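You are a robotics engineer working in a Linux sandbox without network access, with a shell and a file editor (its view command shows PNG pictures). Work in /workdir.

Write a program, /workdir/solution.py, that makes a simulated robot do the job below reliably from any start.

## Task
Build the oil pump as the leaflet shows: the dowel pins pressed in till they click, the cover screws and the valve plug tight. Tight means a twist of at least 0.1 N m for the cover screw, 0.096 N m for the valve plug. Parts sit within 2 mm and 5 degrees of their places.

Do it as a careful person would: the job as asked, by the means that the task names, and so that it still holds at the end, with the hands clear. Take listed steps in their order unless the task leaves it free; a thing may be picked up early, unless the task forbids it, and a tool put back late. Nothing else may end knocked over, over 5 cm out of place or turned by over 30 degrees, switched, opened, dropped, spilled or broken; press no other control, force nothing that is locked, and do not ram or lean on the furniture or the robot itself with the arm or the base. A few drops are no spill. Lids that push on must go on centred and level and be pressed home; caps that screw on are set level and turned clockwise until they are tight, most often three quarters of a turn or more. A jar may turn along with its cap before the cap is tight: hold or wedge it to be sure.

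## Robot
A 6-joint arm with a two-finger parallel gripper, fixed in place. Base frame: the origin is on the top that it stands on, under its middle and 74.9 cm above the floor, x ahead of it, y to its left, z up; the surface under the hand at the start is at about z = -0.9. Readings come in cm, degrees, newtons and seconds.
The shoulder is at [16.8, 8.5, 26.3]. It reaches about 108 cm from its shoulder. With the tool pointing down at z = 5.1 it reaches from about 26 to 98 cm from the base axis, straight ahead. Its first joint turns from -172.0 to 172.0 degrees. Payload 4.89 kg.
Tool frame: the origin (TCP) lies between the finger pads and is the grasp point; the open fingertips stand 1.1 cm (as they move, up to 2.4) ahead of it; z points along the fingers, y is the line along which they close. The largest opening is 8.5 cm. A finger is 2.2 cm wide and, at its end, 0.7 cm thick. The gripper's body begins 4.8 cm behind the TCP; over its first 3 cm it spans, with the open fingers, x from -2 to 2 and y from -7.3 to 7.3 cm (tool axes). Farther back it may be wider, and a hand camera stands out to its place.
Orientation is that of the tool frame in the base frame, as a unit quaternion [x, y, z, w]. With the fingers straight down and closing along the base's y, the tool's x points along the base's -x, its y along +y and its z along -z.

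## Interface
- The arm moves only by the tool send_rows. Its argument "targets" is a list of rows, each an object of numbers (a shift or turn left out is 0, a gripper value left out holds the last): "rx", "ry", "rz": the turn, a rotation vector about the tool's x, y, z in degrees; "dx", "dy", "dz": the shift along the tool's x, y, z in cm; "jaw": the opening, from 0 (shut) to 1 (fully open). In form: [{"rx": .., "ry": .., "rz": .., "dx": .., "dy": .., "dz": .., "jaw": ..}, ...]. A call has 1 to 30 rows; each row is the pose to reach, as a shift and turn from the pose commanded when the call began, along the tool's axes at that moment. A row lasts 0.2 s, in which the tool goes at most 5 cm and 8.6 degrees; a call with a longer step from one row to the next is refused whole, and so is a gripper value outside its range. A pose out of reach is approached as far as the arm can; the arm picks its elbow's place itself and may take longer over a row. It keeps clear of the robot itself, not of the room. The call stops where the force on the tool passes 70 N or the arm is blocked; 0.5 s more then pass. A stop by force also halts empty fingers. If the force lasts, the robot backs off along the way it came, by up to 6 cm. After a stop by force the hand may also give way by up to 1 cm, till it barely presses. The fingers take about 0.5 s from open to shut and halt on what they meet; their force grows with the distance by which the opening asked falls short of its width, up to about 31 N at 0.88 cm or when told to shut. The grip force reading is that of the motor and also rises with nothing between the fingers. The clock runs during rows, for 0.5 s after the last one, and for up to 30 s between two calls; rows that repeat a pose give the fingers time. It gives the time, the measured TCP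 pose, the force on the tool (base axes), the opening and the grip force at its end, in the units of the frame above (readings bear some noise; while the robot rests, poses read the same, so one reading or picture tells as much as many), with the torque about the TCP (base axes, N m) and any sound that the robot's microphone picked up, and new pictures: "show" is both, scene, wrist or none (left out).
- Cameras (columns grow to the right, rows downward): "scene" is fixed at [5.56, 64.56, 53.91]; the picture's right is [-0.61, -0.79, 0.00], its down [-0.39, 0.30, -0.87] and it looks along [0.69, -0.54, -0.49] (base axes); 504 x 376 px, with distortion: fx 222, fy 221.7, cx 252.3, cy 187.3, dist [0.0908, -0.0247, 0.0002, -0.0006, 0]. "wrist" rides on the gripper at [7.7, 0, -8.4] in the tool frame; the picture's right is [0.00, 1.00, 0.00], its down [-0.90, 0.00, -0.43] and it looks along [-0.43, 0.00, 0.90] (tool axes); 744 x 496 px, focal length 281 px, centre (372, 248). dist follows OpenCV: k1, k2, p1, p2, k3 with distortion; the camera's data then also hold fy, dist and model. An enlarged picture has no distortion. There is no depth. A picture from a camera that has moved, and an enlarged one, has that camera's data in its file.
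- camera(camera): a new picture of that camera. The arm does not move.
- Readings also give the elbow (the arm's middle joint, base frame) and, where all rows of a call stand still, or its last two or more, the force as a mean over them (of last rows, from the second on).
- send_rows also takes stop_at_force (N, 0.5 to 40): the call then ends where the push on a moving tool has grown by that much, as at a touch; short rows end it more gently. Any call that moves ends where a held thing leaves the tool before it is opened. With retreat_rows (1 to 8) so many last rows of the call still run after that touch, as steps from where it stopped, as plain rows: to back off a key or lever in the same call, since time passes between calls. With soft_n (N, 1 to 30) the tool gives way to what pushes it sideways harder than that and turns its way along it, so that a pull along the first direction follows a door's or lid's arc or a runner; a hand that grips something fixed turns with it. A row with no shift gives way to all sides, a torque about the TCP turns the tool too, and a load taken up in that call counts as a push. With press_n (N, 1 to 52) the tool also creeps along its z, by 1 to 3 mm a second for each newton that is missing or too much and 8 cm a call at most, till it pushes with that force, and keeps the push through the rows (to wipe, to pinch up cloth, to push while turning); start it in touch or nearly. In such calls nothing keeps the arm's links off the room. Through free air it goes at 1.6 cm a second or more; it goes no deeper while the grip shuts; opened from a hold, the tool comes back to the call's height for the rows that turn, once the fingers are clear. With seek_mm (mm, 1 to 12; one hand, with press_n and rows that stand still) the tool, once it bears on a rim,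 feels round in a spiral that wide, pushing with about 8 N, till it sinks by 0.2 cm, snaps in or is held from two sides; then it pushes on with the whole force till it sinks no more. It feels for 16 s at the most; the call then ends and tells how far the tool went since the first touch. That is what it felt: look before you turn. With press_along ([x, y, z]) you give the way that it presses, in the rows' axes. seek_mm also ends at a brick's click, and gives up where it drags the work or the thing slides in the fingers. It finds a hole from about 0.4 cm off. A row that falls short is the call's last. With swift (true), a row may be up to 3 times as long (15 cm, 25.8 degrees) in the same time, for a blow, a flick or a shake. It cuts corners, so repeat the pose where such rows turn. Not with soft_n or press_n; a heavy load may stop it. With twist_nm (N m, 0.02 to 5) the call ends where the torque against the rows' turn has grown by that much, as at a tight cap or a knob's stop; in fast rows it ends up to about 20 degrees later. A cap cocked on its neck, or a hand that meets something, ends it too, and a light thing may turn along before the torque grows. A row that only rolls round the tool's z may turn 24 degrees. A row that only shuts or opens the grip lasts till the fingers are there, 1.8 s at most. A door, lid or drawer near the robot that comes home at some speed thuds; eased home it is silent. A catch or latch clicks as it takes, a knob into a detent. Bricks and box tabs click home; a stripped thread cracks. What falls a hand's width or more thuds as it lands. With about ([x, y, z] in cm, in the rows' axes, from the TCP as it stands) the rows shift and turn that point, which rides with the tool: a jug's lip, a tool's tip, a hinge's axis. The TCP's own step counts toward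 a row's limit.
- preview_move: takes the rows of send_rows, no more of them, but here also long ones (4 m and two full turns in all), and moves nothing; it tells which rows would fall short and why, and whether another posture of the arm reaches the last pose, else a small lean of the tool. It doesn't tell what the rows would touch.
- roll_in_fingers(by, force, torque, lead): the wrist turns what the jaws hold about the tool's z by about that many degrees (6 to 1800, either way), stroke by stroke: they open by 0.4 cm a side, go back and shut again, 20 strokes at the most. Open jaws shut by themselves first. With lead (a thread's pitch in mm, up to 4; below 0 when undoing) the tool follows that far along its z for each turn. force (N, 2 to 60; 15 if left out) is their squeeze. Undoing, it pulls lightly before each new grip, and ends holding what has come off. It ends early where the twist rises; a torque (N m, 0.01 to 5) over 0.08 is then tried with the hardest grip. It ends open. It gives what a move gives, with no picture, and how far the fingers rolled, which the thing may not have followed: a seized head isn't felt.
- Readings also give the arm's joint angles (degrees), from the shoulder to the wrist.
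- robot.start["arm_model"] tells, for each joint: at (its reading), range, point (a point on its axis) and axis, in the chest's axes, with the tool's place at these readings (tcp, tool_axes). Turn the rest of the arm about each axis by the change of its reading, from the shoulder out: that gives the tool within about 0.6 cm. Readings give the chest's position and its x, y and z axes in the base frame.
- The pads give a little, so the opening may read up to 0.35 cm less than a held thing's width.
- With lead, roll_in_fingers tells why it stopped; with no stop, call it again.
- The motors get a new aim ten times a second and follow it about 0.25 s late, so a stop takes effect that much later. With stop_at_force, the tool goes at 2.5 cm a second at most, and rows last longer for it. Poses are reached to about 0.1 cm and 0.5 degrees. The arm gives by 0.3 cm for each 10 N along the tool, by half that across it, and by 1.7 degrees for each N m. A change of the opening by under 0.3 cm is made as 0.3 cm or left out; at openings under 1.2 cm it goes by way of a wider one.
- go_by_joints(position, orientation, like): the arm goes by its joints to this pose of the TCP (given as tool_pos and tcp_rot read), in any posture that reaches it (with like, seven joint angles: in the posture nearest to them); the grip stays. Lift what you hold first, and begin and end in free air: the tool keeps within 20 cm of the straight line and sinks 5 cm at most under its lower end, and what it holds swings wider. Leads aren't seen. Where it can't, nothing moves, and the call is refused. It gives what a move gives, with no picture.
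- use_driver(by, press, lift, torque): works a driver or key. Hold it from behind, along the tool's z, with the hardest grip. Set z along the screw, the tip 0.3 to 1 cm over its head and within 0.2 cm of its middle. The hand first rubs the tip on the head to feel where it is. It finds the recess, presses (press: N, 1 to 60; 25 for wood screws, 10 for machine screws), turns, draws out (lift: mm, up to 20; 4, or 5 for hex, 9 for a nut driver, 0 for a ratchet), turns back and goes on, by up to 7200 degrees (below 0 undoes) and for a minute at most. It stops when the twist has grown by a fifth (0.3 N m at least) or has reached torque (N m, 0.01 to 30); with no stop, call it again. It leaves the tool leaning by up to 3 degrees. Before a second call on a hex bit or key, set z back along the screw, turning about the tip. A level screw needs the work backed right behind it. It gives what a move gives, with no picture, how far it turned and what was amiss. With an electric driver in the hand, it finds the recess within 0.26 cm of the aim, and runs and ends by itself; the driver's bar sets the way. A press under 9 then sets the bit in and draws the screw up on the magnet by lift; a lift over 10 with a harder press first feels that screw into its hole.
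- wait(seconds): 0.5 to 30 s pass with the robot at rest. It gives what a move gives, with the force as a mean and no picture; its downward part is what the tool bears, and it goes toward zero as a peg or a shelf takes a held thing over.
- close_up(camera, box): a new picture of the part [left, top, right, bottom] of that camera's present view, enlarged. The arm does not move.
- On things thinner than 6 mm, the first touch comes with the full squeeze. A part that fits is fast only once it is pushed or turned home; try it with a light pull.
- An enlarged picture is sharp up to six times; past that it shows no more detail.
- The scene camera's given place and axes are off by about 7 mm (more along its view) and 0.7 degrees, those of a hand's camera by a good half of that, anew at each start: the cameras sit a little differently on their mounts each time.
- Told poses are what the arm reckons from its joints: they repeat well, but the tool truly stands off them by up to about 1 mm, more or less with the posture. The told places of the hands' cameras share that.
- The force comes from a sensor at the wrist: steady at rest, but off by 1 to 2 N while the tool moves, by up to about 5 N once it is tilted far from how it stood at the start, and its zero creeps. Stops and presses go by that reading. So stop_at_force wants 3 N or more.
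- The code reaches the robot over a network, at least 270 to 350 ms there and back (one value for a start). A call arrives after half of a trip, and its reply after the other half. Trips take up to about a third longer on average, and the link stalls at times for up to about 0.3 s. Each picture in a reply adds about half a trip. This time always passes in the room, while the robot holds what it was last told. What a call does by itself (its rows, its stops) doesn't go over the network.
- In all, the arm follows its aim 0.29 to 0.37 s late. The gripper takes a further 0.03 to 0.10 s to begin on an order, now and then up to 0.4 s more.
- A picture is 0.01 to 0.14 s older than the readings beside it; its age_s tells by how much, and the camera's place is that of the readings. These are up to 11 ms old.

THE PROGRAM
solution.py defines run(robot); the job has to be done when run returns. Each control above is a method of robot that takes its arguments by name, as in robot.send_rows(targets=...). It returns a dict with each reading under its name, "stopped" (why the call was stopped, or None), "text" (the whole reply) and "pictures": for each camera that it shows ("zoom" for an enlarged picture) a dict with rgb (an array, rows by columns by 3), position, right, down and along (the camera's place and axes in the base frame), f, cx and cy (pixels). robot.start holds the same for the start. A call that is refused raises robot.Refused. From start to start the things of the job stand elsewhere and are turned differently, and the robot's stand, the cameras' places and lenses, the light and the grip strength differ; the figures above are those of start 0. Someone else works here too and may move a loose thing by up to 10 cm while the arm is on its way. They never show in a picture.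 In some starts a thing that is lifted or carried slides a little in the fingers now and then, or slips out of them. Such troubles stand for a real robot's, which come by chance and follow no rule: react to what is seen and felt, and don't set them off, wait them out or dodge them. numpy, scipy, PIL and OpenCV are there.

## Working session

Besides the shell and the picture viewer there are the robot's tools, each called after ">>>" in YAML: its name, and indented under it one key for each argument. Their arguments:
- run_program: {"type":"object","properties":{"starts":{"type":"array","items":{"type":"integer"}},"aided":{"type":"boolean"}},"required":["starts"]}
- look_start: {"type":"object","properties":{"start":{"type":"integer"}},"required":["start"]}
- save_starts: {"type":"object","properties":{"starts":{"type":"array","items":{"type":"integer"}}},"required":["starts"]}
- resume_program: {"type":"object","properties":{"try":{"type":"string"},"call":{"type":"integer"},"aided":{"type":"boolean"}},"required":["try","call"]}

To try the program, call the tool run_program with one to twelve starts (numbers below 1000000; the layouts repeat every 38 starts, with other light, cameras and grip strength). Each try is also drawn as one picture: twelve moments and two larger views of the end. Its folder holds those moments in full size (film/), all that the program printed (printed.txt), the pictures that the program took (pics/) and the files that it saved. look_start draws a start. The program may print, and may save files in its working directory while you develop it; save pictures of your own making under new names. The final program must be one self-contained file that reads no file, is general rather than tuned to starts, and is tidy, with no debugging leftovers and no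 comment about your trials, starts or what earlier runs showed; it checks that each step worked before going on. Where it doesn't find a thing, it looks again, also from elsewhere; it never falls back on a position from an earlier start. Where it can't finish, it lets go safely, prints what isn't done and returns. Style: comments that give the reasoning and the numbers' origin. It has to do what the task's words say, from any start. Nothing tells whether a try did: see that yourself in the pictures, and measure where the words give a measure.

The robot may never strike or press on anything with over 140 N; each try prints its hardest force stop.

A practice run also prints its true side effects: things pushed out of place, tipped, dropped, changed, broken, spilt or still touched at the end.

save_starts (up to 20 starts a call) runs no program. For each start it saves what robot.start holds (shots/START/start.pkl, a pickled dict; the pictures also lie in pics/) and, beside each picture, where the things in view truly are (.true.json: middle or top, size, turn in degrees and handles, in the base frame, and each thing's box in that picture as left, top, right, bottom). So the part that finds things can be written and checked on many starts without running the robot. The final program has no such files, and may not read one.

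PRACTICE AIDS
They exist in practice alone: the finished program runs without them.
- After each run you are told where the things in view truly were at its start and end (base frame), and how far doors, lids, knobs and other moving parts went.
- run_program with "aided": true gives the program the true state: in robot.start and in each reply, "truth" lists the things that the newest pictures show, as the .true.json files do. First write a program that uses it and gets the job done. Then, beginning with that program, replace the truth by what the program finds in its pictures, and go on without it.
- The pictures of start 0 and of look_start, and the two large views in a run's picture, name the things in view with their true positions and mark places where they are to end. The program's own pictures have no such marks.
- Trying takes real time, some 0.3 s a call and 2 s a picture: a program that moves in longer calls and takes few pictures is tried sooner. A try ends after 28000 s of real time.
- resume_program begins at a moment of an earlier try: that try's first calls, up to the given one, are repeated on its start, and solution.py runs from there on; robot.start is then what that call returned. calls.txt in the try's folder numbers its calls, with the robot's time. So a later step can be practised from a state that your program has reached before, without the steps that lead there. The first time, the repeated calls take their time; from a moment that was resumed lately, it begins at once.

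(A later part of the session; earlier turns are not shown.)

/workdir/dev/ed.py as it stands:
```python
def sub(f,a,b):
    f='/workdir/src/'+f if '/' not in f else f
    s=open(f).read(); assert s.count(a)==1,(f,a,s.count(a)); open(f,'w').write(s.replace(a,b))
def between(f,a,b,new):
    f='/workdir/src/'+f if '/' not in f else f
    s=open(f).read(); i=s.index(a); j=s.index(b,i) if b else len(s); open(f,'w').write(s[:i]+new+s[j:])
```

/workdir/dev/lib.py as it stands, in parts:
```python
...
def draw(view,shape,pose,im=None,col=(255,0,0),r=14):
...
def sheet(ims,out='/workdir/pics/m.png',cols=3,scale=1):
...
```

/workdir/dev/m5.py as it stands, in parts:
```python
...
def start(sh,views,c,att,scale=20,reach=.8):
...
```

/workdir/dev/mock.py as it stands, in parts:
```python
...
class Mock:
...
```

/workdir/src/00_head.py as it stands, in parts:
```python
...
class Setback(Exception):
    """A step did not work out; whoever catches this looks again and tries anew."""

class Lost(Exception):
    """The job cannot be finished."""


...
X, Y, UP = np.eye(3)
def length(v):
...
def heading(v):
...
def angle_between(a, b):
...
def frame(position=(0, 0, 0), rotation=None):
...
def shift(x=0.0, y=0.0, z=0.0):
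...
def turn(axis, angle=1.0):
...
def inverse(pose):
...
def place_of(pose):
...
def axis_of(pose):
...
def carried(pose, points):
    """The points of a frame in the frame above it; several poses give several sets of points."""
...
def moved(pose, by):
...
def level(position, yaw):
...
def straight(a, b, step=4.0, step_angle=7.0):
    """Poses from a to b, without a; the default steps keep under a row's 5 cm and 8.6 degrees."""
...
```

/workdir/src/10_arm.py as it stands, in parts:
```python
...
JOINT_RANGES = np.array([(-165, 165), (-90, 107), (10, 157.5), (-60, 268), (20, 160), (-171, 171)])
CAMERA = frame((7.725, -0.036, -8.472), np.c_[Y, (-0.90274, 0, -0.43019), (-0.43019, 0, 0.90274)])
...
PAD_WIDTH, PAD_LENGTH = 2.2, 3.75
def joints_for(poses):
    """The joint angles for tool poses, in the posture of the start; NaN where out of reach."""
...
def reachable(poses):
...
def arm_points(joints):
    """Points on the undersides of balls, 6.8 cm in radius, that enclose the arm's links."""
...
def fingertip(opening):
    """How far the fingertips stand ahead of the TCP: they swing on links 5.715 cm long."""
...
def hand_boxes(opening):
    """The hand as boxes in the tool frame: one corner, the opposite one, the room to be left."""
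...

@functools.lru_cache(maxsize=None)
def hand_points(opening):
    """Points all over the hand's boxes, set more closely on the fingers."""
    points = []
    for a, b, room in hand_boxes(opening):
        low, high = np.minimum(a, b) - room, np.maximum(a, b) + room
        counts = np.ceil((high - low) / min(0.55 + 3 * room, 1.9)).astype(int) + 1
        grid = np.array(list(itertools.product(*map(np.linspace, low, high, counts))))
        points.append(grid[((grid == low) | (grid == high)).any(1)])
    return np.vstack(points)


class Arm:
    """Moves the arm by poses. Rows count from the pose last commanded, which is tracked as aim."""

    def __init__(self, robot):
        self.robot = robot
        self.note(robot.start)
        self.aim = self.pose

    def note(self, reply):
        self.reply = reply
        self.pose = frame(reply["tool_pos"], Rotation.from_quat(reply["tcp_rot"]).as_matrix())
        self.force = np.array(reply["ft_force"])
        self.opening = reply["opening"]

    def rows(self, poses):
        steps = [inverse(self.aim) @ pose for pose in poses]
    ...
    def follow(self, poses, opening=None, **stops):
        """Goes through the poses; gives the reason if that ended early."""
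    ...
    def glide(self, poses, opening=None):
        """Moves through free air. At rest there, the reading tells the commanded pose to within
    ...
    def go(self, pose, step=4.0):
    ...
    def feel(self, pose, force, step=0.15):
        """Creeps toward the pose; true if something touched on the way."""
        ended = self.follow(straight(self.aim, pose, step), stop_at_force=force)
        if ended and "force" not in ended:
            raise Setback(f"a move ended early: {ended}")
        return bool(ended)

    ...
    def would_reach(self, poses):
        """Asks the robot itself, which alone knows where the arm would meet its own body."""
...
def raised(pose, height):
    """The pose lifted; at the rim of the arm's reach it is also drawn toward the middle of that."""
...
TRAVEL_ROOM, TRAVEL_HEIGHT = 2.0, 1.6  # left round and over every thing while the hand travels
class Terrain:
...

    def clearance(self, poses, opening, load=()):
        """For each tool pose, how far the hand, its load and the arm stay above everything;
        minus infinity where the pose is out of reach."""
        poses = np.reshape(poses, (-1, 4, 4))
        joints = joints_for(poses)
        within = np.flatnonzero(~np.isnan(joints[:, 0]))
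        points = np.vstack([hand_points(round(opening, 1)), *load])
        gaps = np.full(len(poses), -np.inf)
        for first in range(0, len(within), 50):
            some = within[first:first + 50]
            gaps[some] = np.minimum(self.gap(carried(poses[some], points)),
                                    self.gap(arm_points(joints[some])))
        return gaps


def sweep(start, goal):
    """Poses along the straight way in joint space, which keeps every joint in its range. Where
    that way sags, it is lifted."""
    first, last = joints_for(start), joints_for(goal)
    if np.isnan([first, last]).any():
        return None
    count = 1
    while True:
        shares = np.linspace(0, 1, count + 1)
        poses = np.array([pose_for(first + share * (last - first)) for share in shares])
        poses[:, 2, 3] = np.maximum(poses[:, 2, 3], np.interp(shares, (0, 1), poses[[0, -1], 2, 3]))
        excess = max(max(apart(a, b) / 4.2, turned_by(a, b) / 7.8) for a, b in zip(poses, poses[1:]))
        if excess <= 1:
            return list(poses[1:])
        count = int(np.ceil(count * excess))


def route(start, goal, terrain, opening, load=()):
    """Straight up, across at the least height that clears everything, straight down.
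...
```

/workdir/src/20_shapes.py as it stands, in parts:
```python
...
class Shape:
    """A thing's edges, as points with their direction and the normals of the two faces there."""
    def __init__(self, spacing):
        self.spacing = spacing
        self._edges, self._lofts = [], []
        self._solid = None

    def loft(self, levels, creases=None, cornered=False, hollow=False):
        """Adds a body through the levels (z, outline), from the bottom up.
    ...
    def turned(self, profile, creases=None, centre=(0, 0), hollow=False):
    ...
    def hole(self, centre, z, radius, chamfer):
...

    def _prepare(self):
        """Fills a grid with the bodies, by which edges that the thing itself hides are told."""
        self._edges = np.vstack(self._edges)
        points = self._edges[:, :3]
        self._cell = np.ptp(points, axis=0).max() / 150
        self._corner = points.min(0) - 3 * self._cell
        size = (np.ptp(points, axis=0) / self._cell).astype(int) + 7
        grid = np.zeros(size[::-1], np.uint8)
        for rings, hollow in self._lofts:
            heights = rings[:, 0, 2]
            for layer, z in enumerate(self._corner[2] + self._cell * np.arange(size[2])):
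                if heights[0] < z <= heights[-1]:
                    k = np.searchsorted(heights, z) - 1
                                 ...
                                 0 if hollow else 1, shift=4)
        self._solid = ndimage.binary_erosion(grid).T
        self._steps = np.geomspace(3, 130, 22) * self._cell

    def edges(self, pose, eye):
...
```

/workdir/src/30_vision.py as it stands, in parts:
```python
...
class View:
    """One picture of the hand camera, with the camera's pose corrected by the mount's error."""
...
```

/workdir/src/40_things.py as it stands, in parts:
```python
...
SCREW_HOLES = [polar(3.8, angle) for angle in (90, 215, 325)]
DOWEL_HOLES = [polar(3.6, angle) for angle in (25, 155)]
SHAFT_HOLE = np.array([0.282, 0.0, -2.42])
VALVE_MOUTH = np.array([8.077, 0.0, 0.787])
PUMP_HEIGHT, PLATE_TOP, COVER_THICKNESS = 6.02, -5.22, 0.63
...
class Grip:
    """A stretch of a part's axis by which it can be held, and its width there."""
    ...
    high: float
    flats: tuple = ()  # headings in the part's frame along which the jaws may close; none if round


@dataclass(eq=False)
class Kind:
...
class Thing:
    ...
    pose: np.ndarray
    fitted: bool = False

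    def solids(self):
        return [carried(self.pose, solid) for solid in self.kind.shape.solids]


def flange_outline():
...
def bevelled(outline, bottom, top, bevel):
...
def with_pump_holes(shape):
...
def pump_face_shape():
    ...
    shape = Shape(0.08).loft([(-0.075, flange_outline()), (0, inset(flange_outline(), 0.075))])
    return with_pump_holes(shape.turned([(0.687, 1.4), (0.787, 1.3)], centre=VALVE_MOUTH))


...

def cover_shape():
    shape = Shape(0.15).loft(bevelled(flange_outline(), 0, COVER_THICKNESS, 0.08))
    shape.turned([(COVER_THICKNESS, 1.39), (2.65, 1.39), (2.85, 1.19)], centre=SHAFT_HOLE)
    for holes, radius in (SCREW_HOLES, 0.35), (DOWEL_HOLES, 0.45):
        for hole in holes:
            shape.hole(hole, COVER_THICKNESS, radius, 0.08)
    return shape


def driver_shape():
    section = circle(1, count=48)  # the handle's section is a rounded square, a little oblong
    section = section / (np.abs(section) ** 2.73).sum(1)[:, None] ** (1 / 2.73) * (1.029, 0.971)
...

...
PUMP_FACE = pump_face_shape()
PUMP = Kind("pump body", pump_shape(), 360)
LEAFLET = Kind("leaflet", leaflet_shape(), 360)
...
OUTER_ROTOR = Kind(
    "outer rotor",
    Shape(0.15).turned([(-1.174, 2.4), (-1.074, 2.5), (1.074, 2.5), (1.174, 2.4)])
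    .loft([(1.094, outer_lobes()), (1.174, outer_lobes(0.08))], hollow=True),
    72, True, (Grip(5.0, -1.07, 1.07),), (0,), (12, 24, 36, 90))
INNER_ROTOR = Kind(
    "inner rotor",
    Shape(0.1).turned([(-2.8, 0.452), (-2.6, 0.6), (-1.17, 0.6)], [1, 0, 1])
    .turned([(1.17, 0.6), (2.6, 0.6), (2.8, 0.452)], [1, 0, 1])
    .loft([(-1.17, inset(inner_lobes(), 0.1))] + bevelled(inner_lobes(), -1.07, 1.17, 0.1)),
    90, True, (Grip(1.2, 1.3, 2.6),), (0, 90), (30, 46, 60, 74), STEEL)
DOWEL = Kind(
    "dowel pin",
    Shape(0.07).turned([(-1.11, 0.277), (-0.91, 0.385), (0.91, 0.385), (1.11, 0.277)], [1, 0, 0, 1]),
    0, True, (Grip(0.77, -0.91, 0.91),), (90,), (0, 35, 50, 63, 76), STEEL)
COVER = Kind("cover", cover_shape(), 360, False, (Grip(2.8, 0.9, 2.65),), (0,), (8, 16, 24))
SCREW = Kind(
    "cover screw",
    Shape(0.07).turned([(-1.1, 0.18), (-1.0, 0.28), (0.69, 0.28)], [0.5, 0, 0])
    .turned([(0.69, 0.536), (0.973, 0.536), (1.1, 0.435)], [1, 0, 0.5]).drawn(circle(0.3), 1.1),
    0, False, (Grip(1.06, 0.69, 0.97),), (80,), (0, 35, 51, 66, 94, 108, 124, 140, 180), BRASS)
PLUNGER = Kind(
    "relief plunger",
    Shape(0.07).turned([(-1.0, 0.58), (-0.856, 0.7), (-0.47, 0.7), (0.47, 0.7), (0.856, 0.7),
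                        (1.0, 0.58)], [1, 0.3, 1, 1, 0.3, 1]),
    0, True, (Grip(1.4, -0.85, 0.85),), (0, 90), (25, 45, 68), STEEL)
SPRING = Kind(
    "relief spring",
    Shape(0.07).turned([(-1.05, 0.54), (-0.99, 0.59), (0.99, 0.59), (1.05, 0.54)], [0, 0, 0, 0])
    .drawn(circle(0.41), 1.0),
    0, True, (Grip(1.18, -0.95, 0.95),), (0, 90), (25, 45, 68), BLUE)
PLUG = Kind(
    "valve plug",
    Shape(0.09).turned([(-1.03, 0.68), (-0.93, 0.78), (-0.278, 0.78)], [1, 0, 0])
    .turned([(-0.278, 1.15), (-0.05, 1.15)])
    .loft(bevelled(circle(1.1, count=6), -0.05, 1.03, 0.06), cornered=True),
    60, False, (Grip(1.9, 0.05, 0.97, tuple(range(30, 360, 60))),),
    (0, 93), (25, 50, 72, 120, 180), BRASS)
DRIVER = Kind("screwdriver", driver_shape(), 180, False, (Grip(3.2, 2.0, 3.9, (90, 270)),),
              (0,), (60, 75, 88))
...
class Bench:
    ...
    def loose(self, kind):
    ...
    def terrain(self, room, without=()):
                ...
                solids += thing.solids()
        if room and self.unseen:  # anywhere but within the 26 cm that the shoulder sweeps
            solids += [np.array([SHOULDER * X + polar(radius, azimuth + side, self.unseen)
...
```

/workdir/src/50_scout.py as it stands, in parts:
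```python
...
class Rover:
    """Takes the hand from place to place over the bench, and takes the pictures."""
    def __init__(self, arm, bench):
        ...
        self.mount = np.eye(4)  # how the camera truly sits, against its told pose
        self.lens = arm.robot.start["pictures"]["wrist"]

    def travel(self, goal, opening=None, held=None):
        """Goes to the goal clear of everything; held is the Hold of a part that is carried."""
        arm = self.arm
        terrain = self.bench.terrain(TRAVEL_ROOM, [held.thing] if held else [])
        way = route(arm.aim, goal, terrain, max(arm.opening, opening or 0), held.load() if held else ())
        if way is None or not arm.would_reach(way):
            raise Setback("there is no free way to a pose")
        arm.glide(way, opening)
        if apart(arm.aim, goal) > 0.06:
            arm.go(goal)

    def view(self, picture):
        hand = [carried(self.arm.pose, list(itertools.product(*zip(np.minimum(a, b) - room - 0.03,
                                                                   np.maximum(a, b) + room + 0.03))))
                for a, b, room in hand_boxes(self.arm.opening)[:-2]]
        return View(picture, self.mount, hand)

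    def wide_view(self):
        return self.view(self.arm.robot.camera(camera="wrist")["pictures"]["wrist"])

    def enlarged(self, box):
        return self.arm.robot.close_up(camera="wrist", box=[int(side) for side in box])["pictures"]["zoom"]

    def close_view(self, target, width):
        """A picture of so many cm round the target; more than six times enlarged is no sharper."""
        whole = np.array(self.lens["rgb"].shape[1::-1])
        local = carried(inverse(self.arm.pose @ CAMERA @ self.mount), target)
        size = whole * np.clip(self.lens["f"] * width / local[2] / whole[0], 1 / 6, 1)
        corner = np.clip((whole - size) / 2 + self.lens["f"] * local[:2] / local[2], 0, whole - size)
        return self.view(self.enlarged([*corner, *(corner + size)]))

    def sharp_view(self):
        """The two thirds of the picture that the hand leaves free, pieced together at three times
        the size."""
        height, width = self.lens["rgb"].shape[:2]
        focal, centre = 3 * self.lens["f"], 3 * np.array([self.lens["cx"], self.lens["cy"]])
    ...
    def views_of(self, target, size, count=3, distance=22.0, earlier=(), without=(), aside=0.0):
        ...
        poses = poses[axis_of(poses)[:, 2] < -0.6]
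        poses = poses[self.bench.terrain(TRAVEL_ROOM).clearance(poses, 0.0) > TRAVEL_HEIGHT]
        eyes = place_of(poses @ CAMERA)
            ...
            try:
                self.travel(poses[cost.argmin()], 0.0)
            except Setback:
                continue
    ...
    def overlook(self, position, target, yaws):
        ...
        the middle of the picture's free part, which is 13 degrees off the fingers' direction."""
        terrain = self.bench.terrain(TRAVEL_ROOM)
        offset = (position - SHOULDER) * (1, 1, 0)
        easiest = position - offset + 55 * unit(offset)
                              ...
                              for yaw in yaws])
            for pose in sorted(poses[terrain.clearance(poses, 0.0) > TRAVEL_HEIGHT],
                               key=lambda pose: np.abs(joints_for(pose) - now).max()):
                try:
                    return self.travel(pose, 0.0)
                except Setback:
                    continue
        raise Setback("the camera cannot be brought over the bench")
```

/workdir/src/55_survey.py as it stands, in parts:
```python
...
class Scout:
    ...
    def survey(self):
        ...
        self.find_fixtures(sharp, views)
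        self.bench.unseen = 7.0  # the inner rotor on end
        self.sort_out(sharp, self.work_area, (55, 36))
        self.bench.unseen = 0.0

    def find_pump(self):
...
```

```bash
cd /workdir && python3 - <<'E'
exec(open('dev/ed.py').read())
f='10_arm.py'
between(f,'@functools.lru_cache(maxsize=None)\ndef hand_points','class Arm','''@functools.lru_cache(maxsize=None)
def hand_points(opening, coarse=False):
    """Points all over the hand's boxes, set more closely on the fingers; or their corners only."""
    points = []
    for a, b, room in hand_boxes(opening):
        low, high = np.minimum(a, b) - room, np.maximum(a, b) + room
        counts = np.ceil((high - low) / (99 if coarse else min(0.55 + 3 * room, 1.9))).astype(int) + 1
        grid = np.array(list(itertools.product(*map(np.linspace, low, high, counts))))
        points.append(grid[((grid == low) | (grid == high)).any(1)])
    tips = itertools.product(np.linspace(-0.5, 0.5, 19) * PAD_WIDTH, (-opening / 2, opening / 2),
                             [fingertip(opening)])
    return np.vstack(points + list(tips))


''')
between(f,'    def clearance(','def sweep','''    def clearance(self, poses, opening, load=(), coarse=False):
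        """For each tool pose, how far the hand, its load and the arm stay above everything; minus
        infinity where the pose is out of reach. The coarse check is quick but may be too hopeful."""
        poses = np.reshape(poses, (-1, 4, 4))
        joints = joints_for(poses)
        within = np.flatnonzero(~np.isnan(joints[:, 0]))
        points = np.vstack([hand_points(round(opening, 1), coarse), *load])
        gaps = np.full(len(poses), -np.inf)
        for some in np.array_split(within, len(within) * len(points) // 50000 + 1):
            gaps[some] = self.gap(carried(poses[some], points))
            if len(some) and not coarse:
                gaps[some] = np.minimum(gaps[some], self.gap(arm_points(joints[some])))
        return gaps


''')
sub(f,'''        self.note(robot.start)
''','''        self.sounds = ""
        self.note(robot.start)
''')
sub(f,'''        self.opening = reply["opening"]
''','''        self.opening = reply["opening"]
        self.sounds += str(reply.get("heard") or "")
''')
f='20_shapes.py'
sub(f,'''    def _prepare(self):''','''    @functools.lru_cache(maxsize=None)
    def above(self, z):
        """The shape without its edges below z, for a part that is sunk in a hole."""
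        part = Shape(self.spacing)
        part._lofts, edges = self._lofts, np.vstack(self._edges)
        part._edges, part._lowest = edges, z
        return part

    def _prepare(self):''')
sub(f,'''        self._solid = None

    def loft''','''        self._solid, self._lowest = None, -np.inf

    def loft''')
sub(f,'''        part._lofts, edges = self._lofts, np.vstack(self._edges)
        part._edges, part._lowest = edges, z
''','''        part._lofts, part._edges, part._lowest = self._lofts, self._edges, z
''')
sub(f,'''        self._solid = ndimage.binary_erosion(grid).T
''','''        self._solid = ndimage.binary_erosion(grid).T
        self._edges = self._edges[points[:, 2] >= self._lowest]
''')
f='40_things.py'
sub(f,'''none if round
''','''none if round
    by_ends: bool = False  # end to end instead: low and high then span the end faces
''')
sub(f,'''    fitted: bool = False
''','''    fitted: bool = False
    tried: tuple = ()  # tool poses of the grasps made on it where it now is
''')
sub(f,'(Grip(1.2, 1.3, 2.6),), (0, 90)','(Grip(1.2, 1.3, 2.6), Grip(5.6, -0.45, 0.45, by_ends=True)),\n    (0, 90)')
sub(f,'(Grip(0.77, -0.91, 0.91),), (90,)','(Grip(0.77, -0.91, 0.91), Grip(2.22, -0.27, 0.27, by_ends=True)),\n    (90,)')
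sub(f,'(Grip(1.06, 0.69, 0.97),), (80,)','(Grip(1.06, 0.69, 0.97), Grip(0.56, -1.0, 0.6), Grip(2.2, -0.18, 0.18, by_ends=True)),\n    (80,)')
sub(f,'(Grip(1.4, -0.85, 0.85),), (0, 90)','(Grip(1.4, -0.85, 0.85), Grip(2.0, -0.55, 0.55, by_ends=True)),\n    (0, 90)')
sub(f,'(Grip(1.18, -0.95, 0.95),), (0, 90)','(Grip(1.18, -1.0, 1.0), Grip(2.1, -0.55, 0.55, by_ends=True)),\n    (0, 90)')
sub(f,'tuple(range(30, 360, 60))),),','tuple(range(30, 360, 60))), Grip(1.56, -0.93, -0.4),\n                Grip(2.06, -0.65, 0.65, by_ends=True)),')
sub(f,'(Grip(3.2, 2.0, 3.9, (90, 270)),),','(Grip(3.2, 2.4, 3.2, (90, 270)),),')
sub(f,'if room and self.unseen:','if room == TRAVEL_ROOM:')
sub(f,'''    return with_pump_holes(shape.turned([(0.687, 1.4), (0.787, 1.3)], centre=VALVE_MOUTH))''','''    return with_pump_holes(shape.turned([(0.687, 1.4), (0.787, 1.3)], centre=VALVE_MOUTH))''')
sub('55_survey.py','''        self.bench.unseen = 0.0
''','')
sub('55_survey.py','# the inner rotor on end','# the inner rotor on end; this stays, as parts may be moved')
f='50_scout.py'
between(f,'        self.lens = arm','    def wide_view','''        self.lens = arm.robot.start["pictures"]["wrist"]
        self.hold = None

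    def load(self):
        return [carried(self.hold.inner, self.hold.thing.kind.shape.corners[::3])] if self.hold else []

    def terrain(self, room):
        return self.bench.terrain(room, [self.hold.thing] if self.hold else [])

    def headroom(self, poses, opening=0.0):
        """How far each pose is above the least height for travelling."""
        opening = self.arm.opening if self.hold else opening
        return self.terrain(TRAVEL_ROOM).clearance(poses, opening, self.load()) - TRAVEL_HEIGHT

    def travel(self, goal, opening=0.0):
        """Goes to the goal clear of everything. Empty jaws take the opening; shut, they hide least."""
        arm = self.arm
        way = route(arm.aim, goal, self.terrain(TRAVEL_ROOM), max(arm.opening, opening), self.load())
        if way is None or not arm.would_reach(way):
            raise NoWay("there is no free way to a pose")
        arm.glide(way, None if self.hold else opening)

    def approach(self, goal, opening=0.0):
        """Travels to over the goal and feels its way down, as something may have been put there."""
        headroom = self.headroom(goal, opening)[0]
        if np.isinf(headroom):
            raise NoWay("a pose is out of reach")
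        self.travel(raised(goal, max(0.5, -headroom)), opening)
        if self.arm.feel(goal, 6, step=1.0):
            raise Setback("the hand met something on its way down")

    def view(self, picture):
        hand = [list(itertools.product(*zip(np.minimum(a, b) - room - 0.03, np.maximum(a, b) + room + 0.03)))
                for a, b, room in hand_boxes(self.arm.opening)[:-2]]
        return View(picture, self.mount, [carried(self.arm.pose, box) for box in hand])

''')
sub(f,'poses[self.bench.terrain(TRAVEL_ROOM).clearance(poses, 0.0) > TRAVEL_HEIGHT]','poses[self.headroom(poses) > 0]')
sub(f,'poses[terrain.clearance(poses, 0.0) > TRAVEL_HEIGHT]','poses[self.headroom(poses) > 0]')
sub(f,'''        terrain = self.bench.terrain(TRAVEL_ROOM)
''','')
sub(f,'''                self.travel(poses[cost.argmin()], 0.0)
            except Setback:''','''                self.travel(poses[cost.argmin()])
            except NoWay:''')
sub(f,'''                try:
                    return self.travel(pose, 0.0)
                except Setback:
                    continue
''','''                with suppress(NoWay):
                    return self.travel(pose)
''')
sub('00_head.py','class Lost(','''class NoWay(Setback):
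    """The arm cannot get to a pose; it has not moved."""


class Lost(''')
sub('10_arm.py','''        ended = self.follow(straight(self.aim, pose, step), stop_at_force=force)''','''        ended = self.follow(straight(self.aim, pose, step) + [pose], stop_at_force=force)''')
E
cat > src/60_grasp.py <<'E'
# ------------------------------------------------------------------------------------------------
# Choosing grasps
# ------------------------------------------------------------------------------------------------

LEANS = (0, 15, 30, 38, 45, 52, 62, 75, 90, 115, 140, 160, 180)  # between fingers and a part's axis
FLOOR_GAP = 0.07     # least gap under the fingertips at a grasp
RELEASE_SLACK = 0.8  # by how much the jaws open to let go
# Room left beside the fingers, by how much they open wider than the part, and the merit of that.
ROOMS = ((0.1, 0.55, 0.0), (0.25, 0.9, 1.2), (0.7, 1.5, 1.8))


@dataclass
class Seat:
    """Where a part is to be let go."""
    pose: np.ndarray
    entry: float      # so far above that pose, the part is just outside its hole
    shortfall: float  # so far above that pose, it is deep enough to be let go
    mark: tuple       # (shape, pose) of edges nearby, by which a picture corrects the arm's error
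    in_line: bool = False  # whether the fingers must be in line with the part, to turn it


@dataclass
class Hold:
    thing: Thing
    width: float
    inner: np.ndarray  # the thing's pose in the tool frame
    opening: float     # with which the fingers come down round it


def inside_pad(tool, points, width):
    """How far points lie inside the outline of the pads."""
    x, _, z = carried(inverse(tool), points).T
    depth = fingertip(width) - z
    return np.minimum.reduce([PAD_WIDTH / 2 - np.abs(x), depth, PAD_LENGTH - depth])


@functools.lru_cache(maxsize=None)
def ways_to_hold(kind, grip):
    """Tool poses that close along y on a grip that runs along z, and the merit of each.

    A pad touches a round part along a line. The longer that line, the less the part can swivel;
    and the pads must miss whatever bulges beyond the grip's width."""
    line = np.outer(np.linspace(grip.low, grip.high, 40), UP)
    span = grip.high - grip.low
    profile = np.unique(np.c_[length(kind.shape.corners[:, :2]), kind.shape.corners[:, 2]].round(1), axis=0)
    bulges = [(share * np.sqrt(radius ** 2 - grip.width ** 2 / 4), 0, z) for radius, z in profile
              for share in np.linspace(-1, 1, 9) if radius > 0.6 * grip.width and not grip.by_ends]
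    tools, merits = [], []
    for lean, side, beyond, z in itertools.product(LEANS, (1, -1), (0.29, 0.44, 0.7, PAD_WIDTH / 2),
                                                   np.arange(grip.low - 1, grip.high + 1, 0.12)):
        x = side * (PAD_WIDTH / 2 * abs(np.cos(np.radians(lean))) - beyond)
        tool = shift(x, 0, z) @ turn(Y, side * lean) @ turn(X, 180) @ shift(z=-fingertip(grip.width))
        touch = span * np.clip(inside_pad(tool, line, grip.width) / 0.2, 0, 1).mean()
        firmness = min(1, touch / min(span, 0.8))
        if firmness > 0.35 and not (bulges and inside_pad(tool, bulges, grip.width).max() > -0.15):
            tools.append(tool)
            merits.append(2.5 * firmness + 0.5 * beyond - min(lean, 90) / 90)
    return np.array(tools), np.array(merits)


def grip_frames(kind, grip):
    """The frames in a part along whose y the jaws can close on the grip."""
    if grip.by_ends:
        return np.array([turn(UP, spin) @ turn(Y, 90) @ turn(UP, side)
                         for spin in range(0, 360, 90) for side in (90, 270)])
    spins = np.subtract(grip.flats, 90) if grip.flats else range(0, 360, 6 if kind.period else 12)
    return np.array([turn(UP, spin) for spin in spins])


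def comfort(tools):
    """From 0 at a joint's limit to 1 at 20 degrees from every limit."""
    joints = joints_for(tools)[..., None]
    return np.nan_to_num(np.abs(joints - JOINT_RANGES).min((-1, -2)) / 20).clip(0, 1)


def ease_of_seating(tools, seat, terrain, width, coarse=False):
    """The merit of each tool pose at a seat: the fingers let the part go deep, the camera looks
    down on it, the joints have room. Minus infinity where it cannot be done."""
    shut = [hand_points(round(width, 1), True)[-38:]]
    short = -terrain.clearance(tools, width + RELEASE_SLACK, shut, coarse).reshape(tools.shape[:-2])
    possible = (short <= seat.shortfall) & reachable(moved(tools, (seat.entry + 1.5) * UP))
    merit = (0.6 * comfort(tools) - 0.5 * axis_of(tools @ CAMERA)[..., 2]
             - 1.5 * (short + 0.1).clip(0, 9) / (seat.shortfall + 0.1))
    return np.where(possible, merit, -np.inf)


def alike(tools, tool):
    """Which tool poses are turned less than 20 degrees from this one."""
    return (tools[..., :3, :3] * tool[:3, :3]).sum((-1, -2)) > 1 + 2 * np.cos(np.radians(20))


class Planner:
    """Chooses how to take a thing, among all grips, leans and turns about its axis."""

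    def __init__(self, rover, thing):
        self.arm, self.thing = rover.arm, thing
        self.terrains = [rover.bench.terrain(room, [thing]) for room, _, _ in ROOMS]
        self.bare = rover.bench.terrain(0, [thing])
        pose = thing.pose
        if not thing.kind.period:  # round: its frame is turned so that y is level
            pose = level(place_of(pose), heading(axis_of(pose))) @ turn(Y, angle_between(axis_of(pose), UP))
        # A thing rests on what is under it, so a small gap there is an error of measurement.
        gap = self.bare.gap(carried(pose, kind_core(thing.kind, pose)))
        self.error = UP * (gap if abs(gap) < 0.25 else 0)
        self.ends = [moved(pose, -self.error) @ turn(X, flip) for flip in (0, 180)[:1 + thing.kind.flips]]

    def can_reach(self, tool):
        way = sweep(self.arm.aim, tool)
        return way is not None and self.arm.would_reach(way)

    def room_at(self, tools, width, coarse=False):
        """For each tool pose the index of the widest of ROOMS that is free, or -1."""
        shut = [hand_points(round(width, 1), True)[-38::3]]
        free = np.flatnonzero((axis_of(tools)[:, 2] < -0.45) & reachable(moved(tools, 3 * UP)))
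        free = free[self.bare.gap(carried(tools[free], shut[0])) > FLOOR_GAP]
        rooms = np.full(len(tools), -1)
        for terrain, (_, slack, _) in zip(self.terrains, ROOMS):
            free = free[terrain.clearance(tools[free], max(1.3, width + slack), shut, coarse) > FLOOR_GAP]
            rooms[free] += 1
        return rooms

    def best(self, grip, seat):
        """The (merit, tool pose, Hold) of the best grasp on a grip that also serves at the seat."""
        kind = self.thing.kind
        holds, merits = ways_to_hold(kind, grip)
        if seat and seat.in_line:
            in_line = (axis_of(holds)[:, 2] < -0.999) & (np.abs(place_of(holds)[:, 0]) < 0.01)
            holds, merits = holds[in_line], merits[in_line]
        in_part = grip_frames(kind, grip)[:, None] @ holds
        tools = np.array(self.ends)[:, None, None] @ in_part
        merits = merits + 0.6 * comfort(tools) - axis_of(tools)[..., 2]
        for tried in self.thing.tried:
            merits -= alike(tools, tried)
        bonus = np.array([merit for _, _, merit in ROOMS] + [-np.inf])
        rooms = self.room_at(tools.reshape(-1, 4, 4), grip.width, True).reshape(merits.shape)
        alternatives = round(360 / kind.period) if kind.period else len(in_part)
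        ease = np.zeros((1,) + in_part.shape[:2])
        if seat:  # the part's symmetry lets it be seated in several turns
            seated = (seat.pose @ in_part).reshape(alternatives, -1, len(holds), 4, 4)
            ease = ease_of_seating(seated, seat, self.bare, grip.width, True)
        for _ in range(400):  # the likeliest is checked closely, till one keeps its promise
            total = merits + bonus[rooms] + np.tile(ease.max(0), (len(ease), 1))
            end, spin, way = choice = np.unravel_index(total.argmax(), total.shape)
            if np.isinf(total[choice]):
                break
            rooms[end, spin] = np.minimum(rooms[end, spin], self.room_at_some(
                tools[end, spin], total[end, spin] > total[choice] - 0.5, grip.width))
            turns = np.s_[:, spin % ease.shape[1], way]
            if seat:
                ease[turns] = np.minimum(ease[turns], ease_of_seating(seated[turns], seat, self.bare, grip.width))
            if merits[choice] + bonus[rooms[choice]] + ease[turns].max() < total[choice] - 0.1:
                continue
            if not self.can_reach(tools[choice]):
                merits[alike(tools, tools[choice])] = -np.inf
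            elif seat and not self.can_reach(seated[turns][ease[turns].argmax()]):
                ease[alike(seated, seated[turns][ease[turns].argmax()])] = -np.inf
            else:
                opening = max(1.3, grip.width + ROOMS[rooms[choice]][1])
                hold = Hold(self.thing, grip.width, inverse(in_part[spin, way]), opening)
                return total[choice], moved(tools[choice], self.error), hold
        return -np.inf, None, None

    def room_at_some(self, tools, which, width):
        rooms = np.full(len(tools), len(ROOMS))
        rooms[which] = self.room_at(tools[which], width)
        return rooms

    def for_seat(self, seat):
        return self.best(self.thing.kind.grips[0], seat)[1:]

    def anyhow(self):
        return max((self.best(grip, None) for grip in self.thing.kind.grips), key=lambda best: best[0])[1:]


def kind_core(kind, pose):
    corners = kind.shape.corners
    heights = carried(pose, corners)[:, 2]
    return corners[heights < heights.min() + 0.01]


E
cat > dev/p1.py <<'E'
__name__='x'
exec(open('/workdir/dev/mock.py').read())
def seats(P):
    m=None
    return {OUTER_ROTOR:[Seat(P@shift(z=-.2),1.4,.75,m)],INNER_ROTOR:[Seat(P@shift(.282,0,-1.25),4.05,1.0,m)],DOWEL:[Seat(P@frame(h+(0,0,.5)),.61,.2,m) for h in DOWEL_HOLES],
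     COVER:[Seat(P,1.55,.05,m)],SCREW:[Seat(P@frame(h+(0,0,.62)),1.11,.45,m) for h in SCREW_HOLES],PLUNGER:[Seat(P@frame(VALVE_MOUTH-(0,0,.2)),1.2,.5,m)],SPRING:[Seat(P@frame(VALVE_MOUTH-(0,0,.15)),1.2,.5,m)],PLUG:[Seat(P@frame(VALVE_MOUTH+(0,0,.73)),.3,.15,m,True)]}
if 1:
  for k in map(int,sys.argv[1:]):
    d=load(k,'sorted'); b=d['bench']; arm=Arm(Mock(k%38)); r=Rover(arm,b); P=b.pump
    for kind,ss in seats(P).items():
        for s in ss:
            if not b.loose(kind): print('missing',kind.name); continue
            th=b.loose(kind)[0]; t=time.time(); pl=Planner(r,th); T,h=pl.for_seat(s); tag=''
            if T is None: T,h=pl.anyhow(); tag='RELAY'
            if T is None: print(k,kind.name,'NONE',round(time.time()-t,1))
            else:
                g=inverse(h.inner); O=s.pose@np.array([turn(UP,a) for a in np.arange(0,360,kind.period or 12)])@g; e=ease_of_seating(O,s,pl.bare,h.width)
                print(k,kind.name,tag,f'w{h.width} open{h.opening:.1f} lean{angle_between(axis_of(g),-UP):.0f} tilt{angle_between(axis_of(T),-UP):.0f} cam{T[2,0]:.1f} tipmid',carried(g,(0,0,fingertip(h.width))),'gap',pl.bare.clearance(O[e.argmax()],h.width),round(time.time()-t,1))
            th.fitted=True; th.pose=s.pose@shift(z=-2 if kind in(PLUNGER,SPRING) else -1.05 if kind is OUTER_ROTOR else 0)
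E
python3 dev/p1.py 13 75
```

```text
13 outer rotor  w5.0 open6.5 lean0 tilt0 cam0.0 tipmid [0.   0.   0.21] gap [0.01] 1.7
13 inner rotor  w1.2 open2.7 lean0 tilt0 cam0.0 tipmid [0.   0.   1.38] gap [0.13] 0.4
13 dowel pin  w0.77 open1.7 lean75 tilt15 cam-0.3 tipmid [0.42 0.   1.21] gap [0.65] 0.6
13 dowel pin  w0.77 open2.3 lean90 tilt0 cam-0.0 tipmid [0.29 0.   1.09] gap [0.08] 0.4Traceback (most recent call last):
  File "/workdir/dev/p1.py", line 13, in <module>
    th=b.loose(kind)[0]; t=time.time(); pl=Planner(r,th); T,h=pl.for_seat(s); tag=''
                                                              ~~~~~~~~~~~^^^
  File "/workdir/src/60_grasp.py", line 169, in for_seat
    return self.best(self.thing.kind.grips[0], seat)[1:]
           ~~~~~~~~~^^^^^^^^^^^^^^^^^^^^^^^^^^^^^^^^
  File "/workdir/src/60_grasp.py", line 129, in best
    in_part = grip_frames(kind, grip)[:, None] @ holds
              ~~~~~~~~~~~~~~~~~~~~~~~~~~~~~~~~~^~~~~~~
ValueError: matmul: Input operand 1 has a mismatch in its core dimension 0, with gufunc signature (n?,k),(k,m?)->(n?,m?) (size 0 is different from 4)
```

```bash
cd /workdir && python3 - <<'E'
exec(open('dev/ed.py').read())
between('40_things.py','def cover_shape','def driver_shape','''def cover_shape():
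    """The origin is on the underside, under the knob that takes the shaft's end."""
    shape = Shape(0.15).loft(bevelled(flange_outline() - SHAFT[:2], 0, COVER_THICKNESS, 0.08))
    shape.turned([(COVER_THICKNESS, 1.39), (2.65, 1.39), (2.85, 1.19)])
    for holes, radius in (SCREW_HOLES, 0.35), (DOWEL_HOLES, 0.45):
        for hole in holes:
            shape.hole(hole - SHAFT, COVER_THICKNESS, radius, 0.08)
    return shape


''')
sub('40_things.py','SHAFT_HOLE = np.array([0.282, 0.0, -2.42])','SHAFT = np.array([0.282, 0.0, 0.0])')
sub('40_things.py','''PUMP = Kind(''','''TOWER_TOP = PUMP_FACE.above(0.5)
PUMP = Kind(''')
sub('60_grasp.py','''reachable(moved(tools, (seat.entry + 1.5) * UP))
    merit = (0.6 * comfort(tools) - 0.5''','''reachable(moved(tools, (seat.entry + 1.5) * UP))
    possible &= axis_of(tools)[..., 2] < -0.2
    merit = (0.6 * comfort(tools) - 2 * axis_of(tools)[..., 2] - 0.5''')
E
python3 dev/p1.py 13 75
```

```text
13 outer rotor  w5.0 open6.5 lean0 tilt0 cam0.0 tipmid [0.   0.   0.21] gap [0.01] 1.6
13 inner rotor  w1.2 open2.7 lean0 tilt0 cam0.0 tipmid [0.   0.   1.38] gap [0.13] 0.4
13 dowel pin  w0.77 open1.7 lean62 tilt28 cam-0.5 tipmid [0.58 0.   1.33] gap [0.53] 0.5
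13 dowel pin  w0.77 open2.3 lean30 tilt60 cam0.9 tipmid [-0.66  0.   -0.11] gap [0.11] 0.4
13 cover  w2.8 open4.3 lean0 tilt0 cam0.0 tipmid [0.   0.   0.86] gap [0.86] 0.6
13 cover screw  w1.06 open2.6 lean62 tilt18 cam0.3 tipmid [ 0.18 -0.    0.89] gap [-0.09] 0.3
13 cover screw  w1.06 open2.6 lean75 tilt5 cam-0.1 tipmid [ 0.42 -0.    1.25] gap [0.18] 0.2
13 cover screw RELAY w1.06 open2.0 lean115 tilt6 cam0.1 tipmid [-0.02  0.    1.49] gap [-12.84] 0.5
13 relief plunger NONE 0.8
13 relief spring RELAY w1.18 open2.1 lean75 tilt12 cam0.2 tipmid [ 0.16 -0.   -0.08] gap [-inf] 0.9
13 valve plug  w1.9 open3.4 lean0 tilt0 cam0.0 tipmid [ 0.   -0.    0.25] gap [0.98] 0.2
75 outer rotor  w5.0 open6.5 lean0 tilt1 cam0.0 tipmid [0.   0.   0.21] gap [0.01] 1.1
75 inner rotor  w1.2 open2.7 lean62 tilt27 cam-0.5 tipmid [ 0.58 -0.    2.34] gap [0.12] 0.1
75 dowel pin NONE 0.6
75 dowel pin  w0.77 open2.3 lean38 tilt50 cam0.8 tipmid [-0.58  0.   -0.11] gap [0.16] 0.4
75 cover  w2.8 open4.3 lean15 tilt14 cam0.2 tipmid [ 0.04 -0.01  1.46] gap [1.18] 0.7
75 cover screw  w1.06 open2.6 lean30 tilt51 cam0.8 tipmid [-0.51  0.    0.17] gap [-0.11] 0.2
75 cover screw  w1.06 open2.6 lean30 tilt51 cam0.8 tipmid [-0.51  0.    0.29] gap [0.01] 0.2
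75 cover screw  w1.06 open2.6 lean52 tilt1 cam-0.0 tipmid [ 0.42 -0.    1.01] gap [0.13] 0.2
75 relief plunger  w1.4 open1.9 lean15 tilt14 cam0.2 tipmid [-0.77  0.    0.19] gap [-0.1] 0.4
75 relief spring  w1.18 open2.7 lean0 tilt1 cam-0.0 tipmid [0.   0.   0.16] gap [0.01] 0.5
75 valve plug  w1.9 open3.4 lean0 tilt1 cam0.0 tipmid [0.   0.   0.25] gap [0.98] 0.0
```

```bash
cd /workdir && cat > dev/p2.py <<'E'
exec(open('/workdir/dev/lib.py').read())
ims=[]
for k,n in((13,'0165'),(75,'0144')):
    d=load(k,n+'_examine'); P=d['bench'].pump
    for v in d['views']: ims.append(draw(v,PUMP.shape,P))
sheet(ims,scale=.8)
E
python3 dev/p2.py
```

```text
(no output)
```

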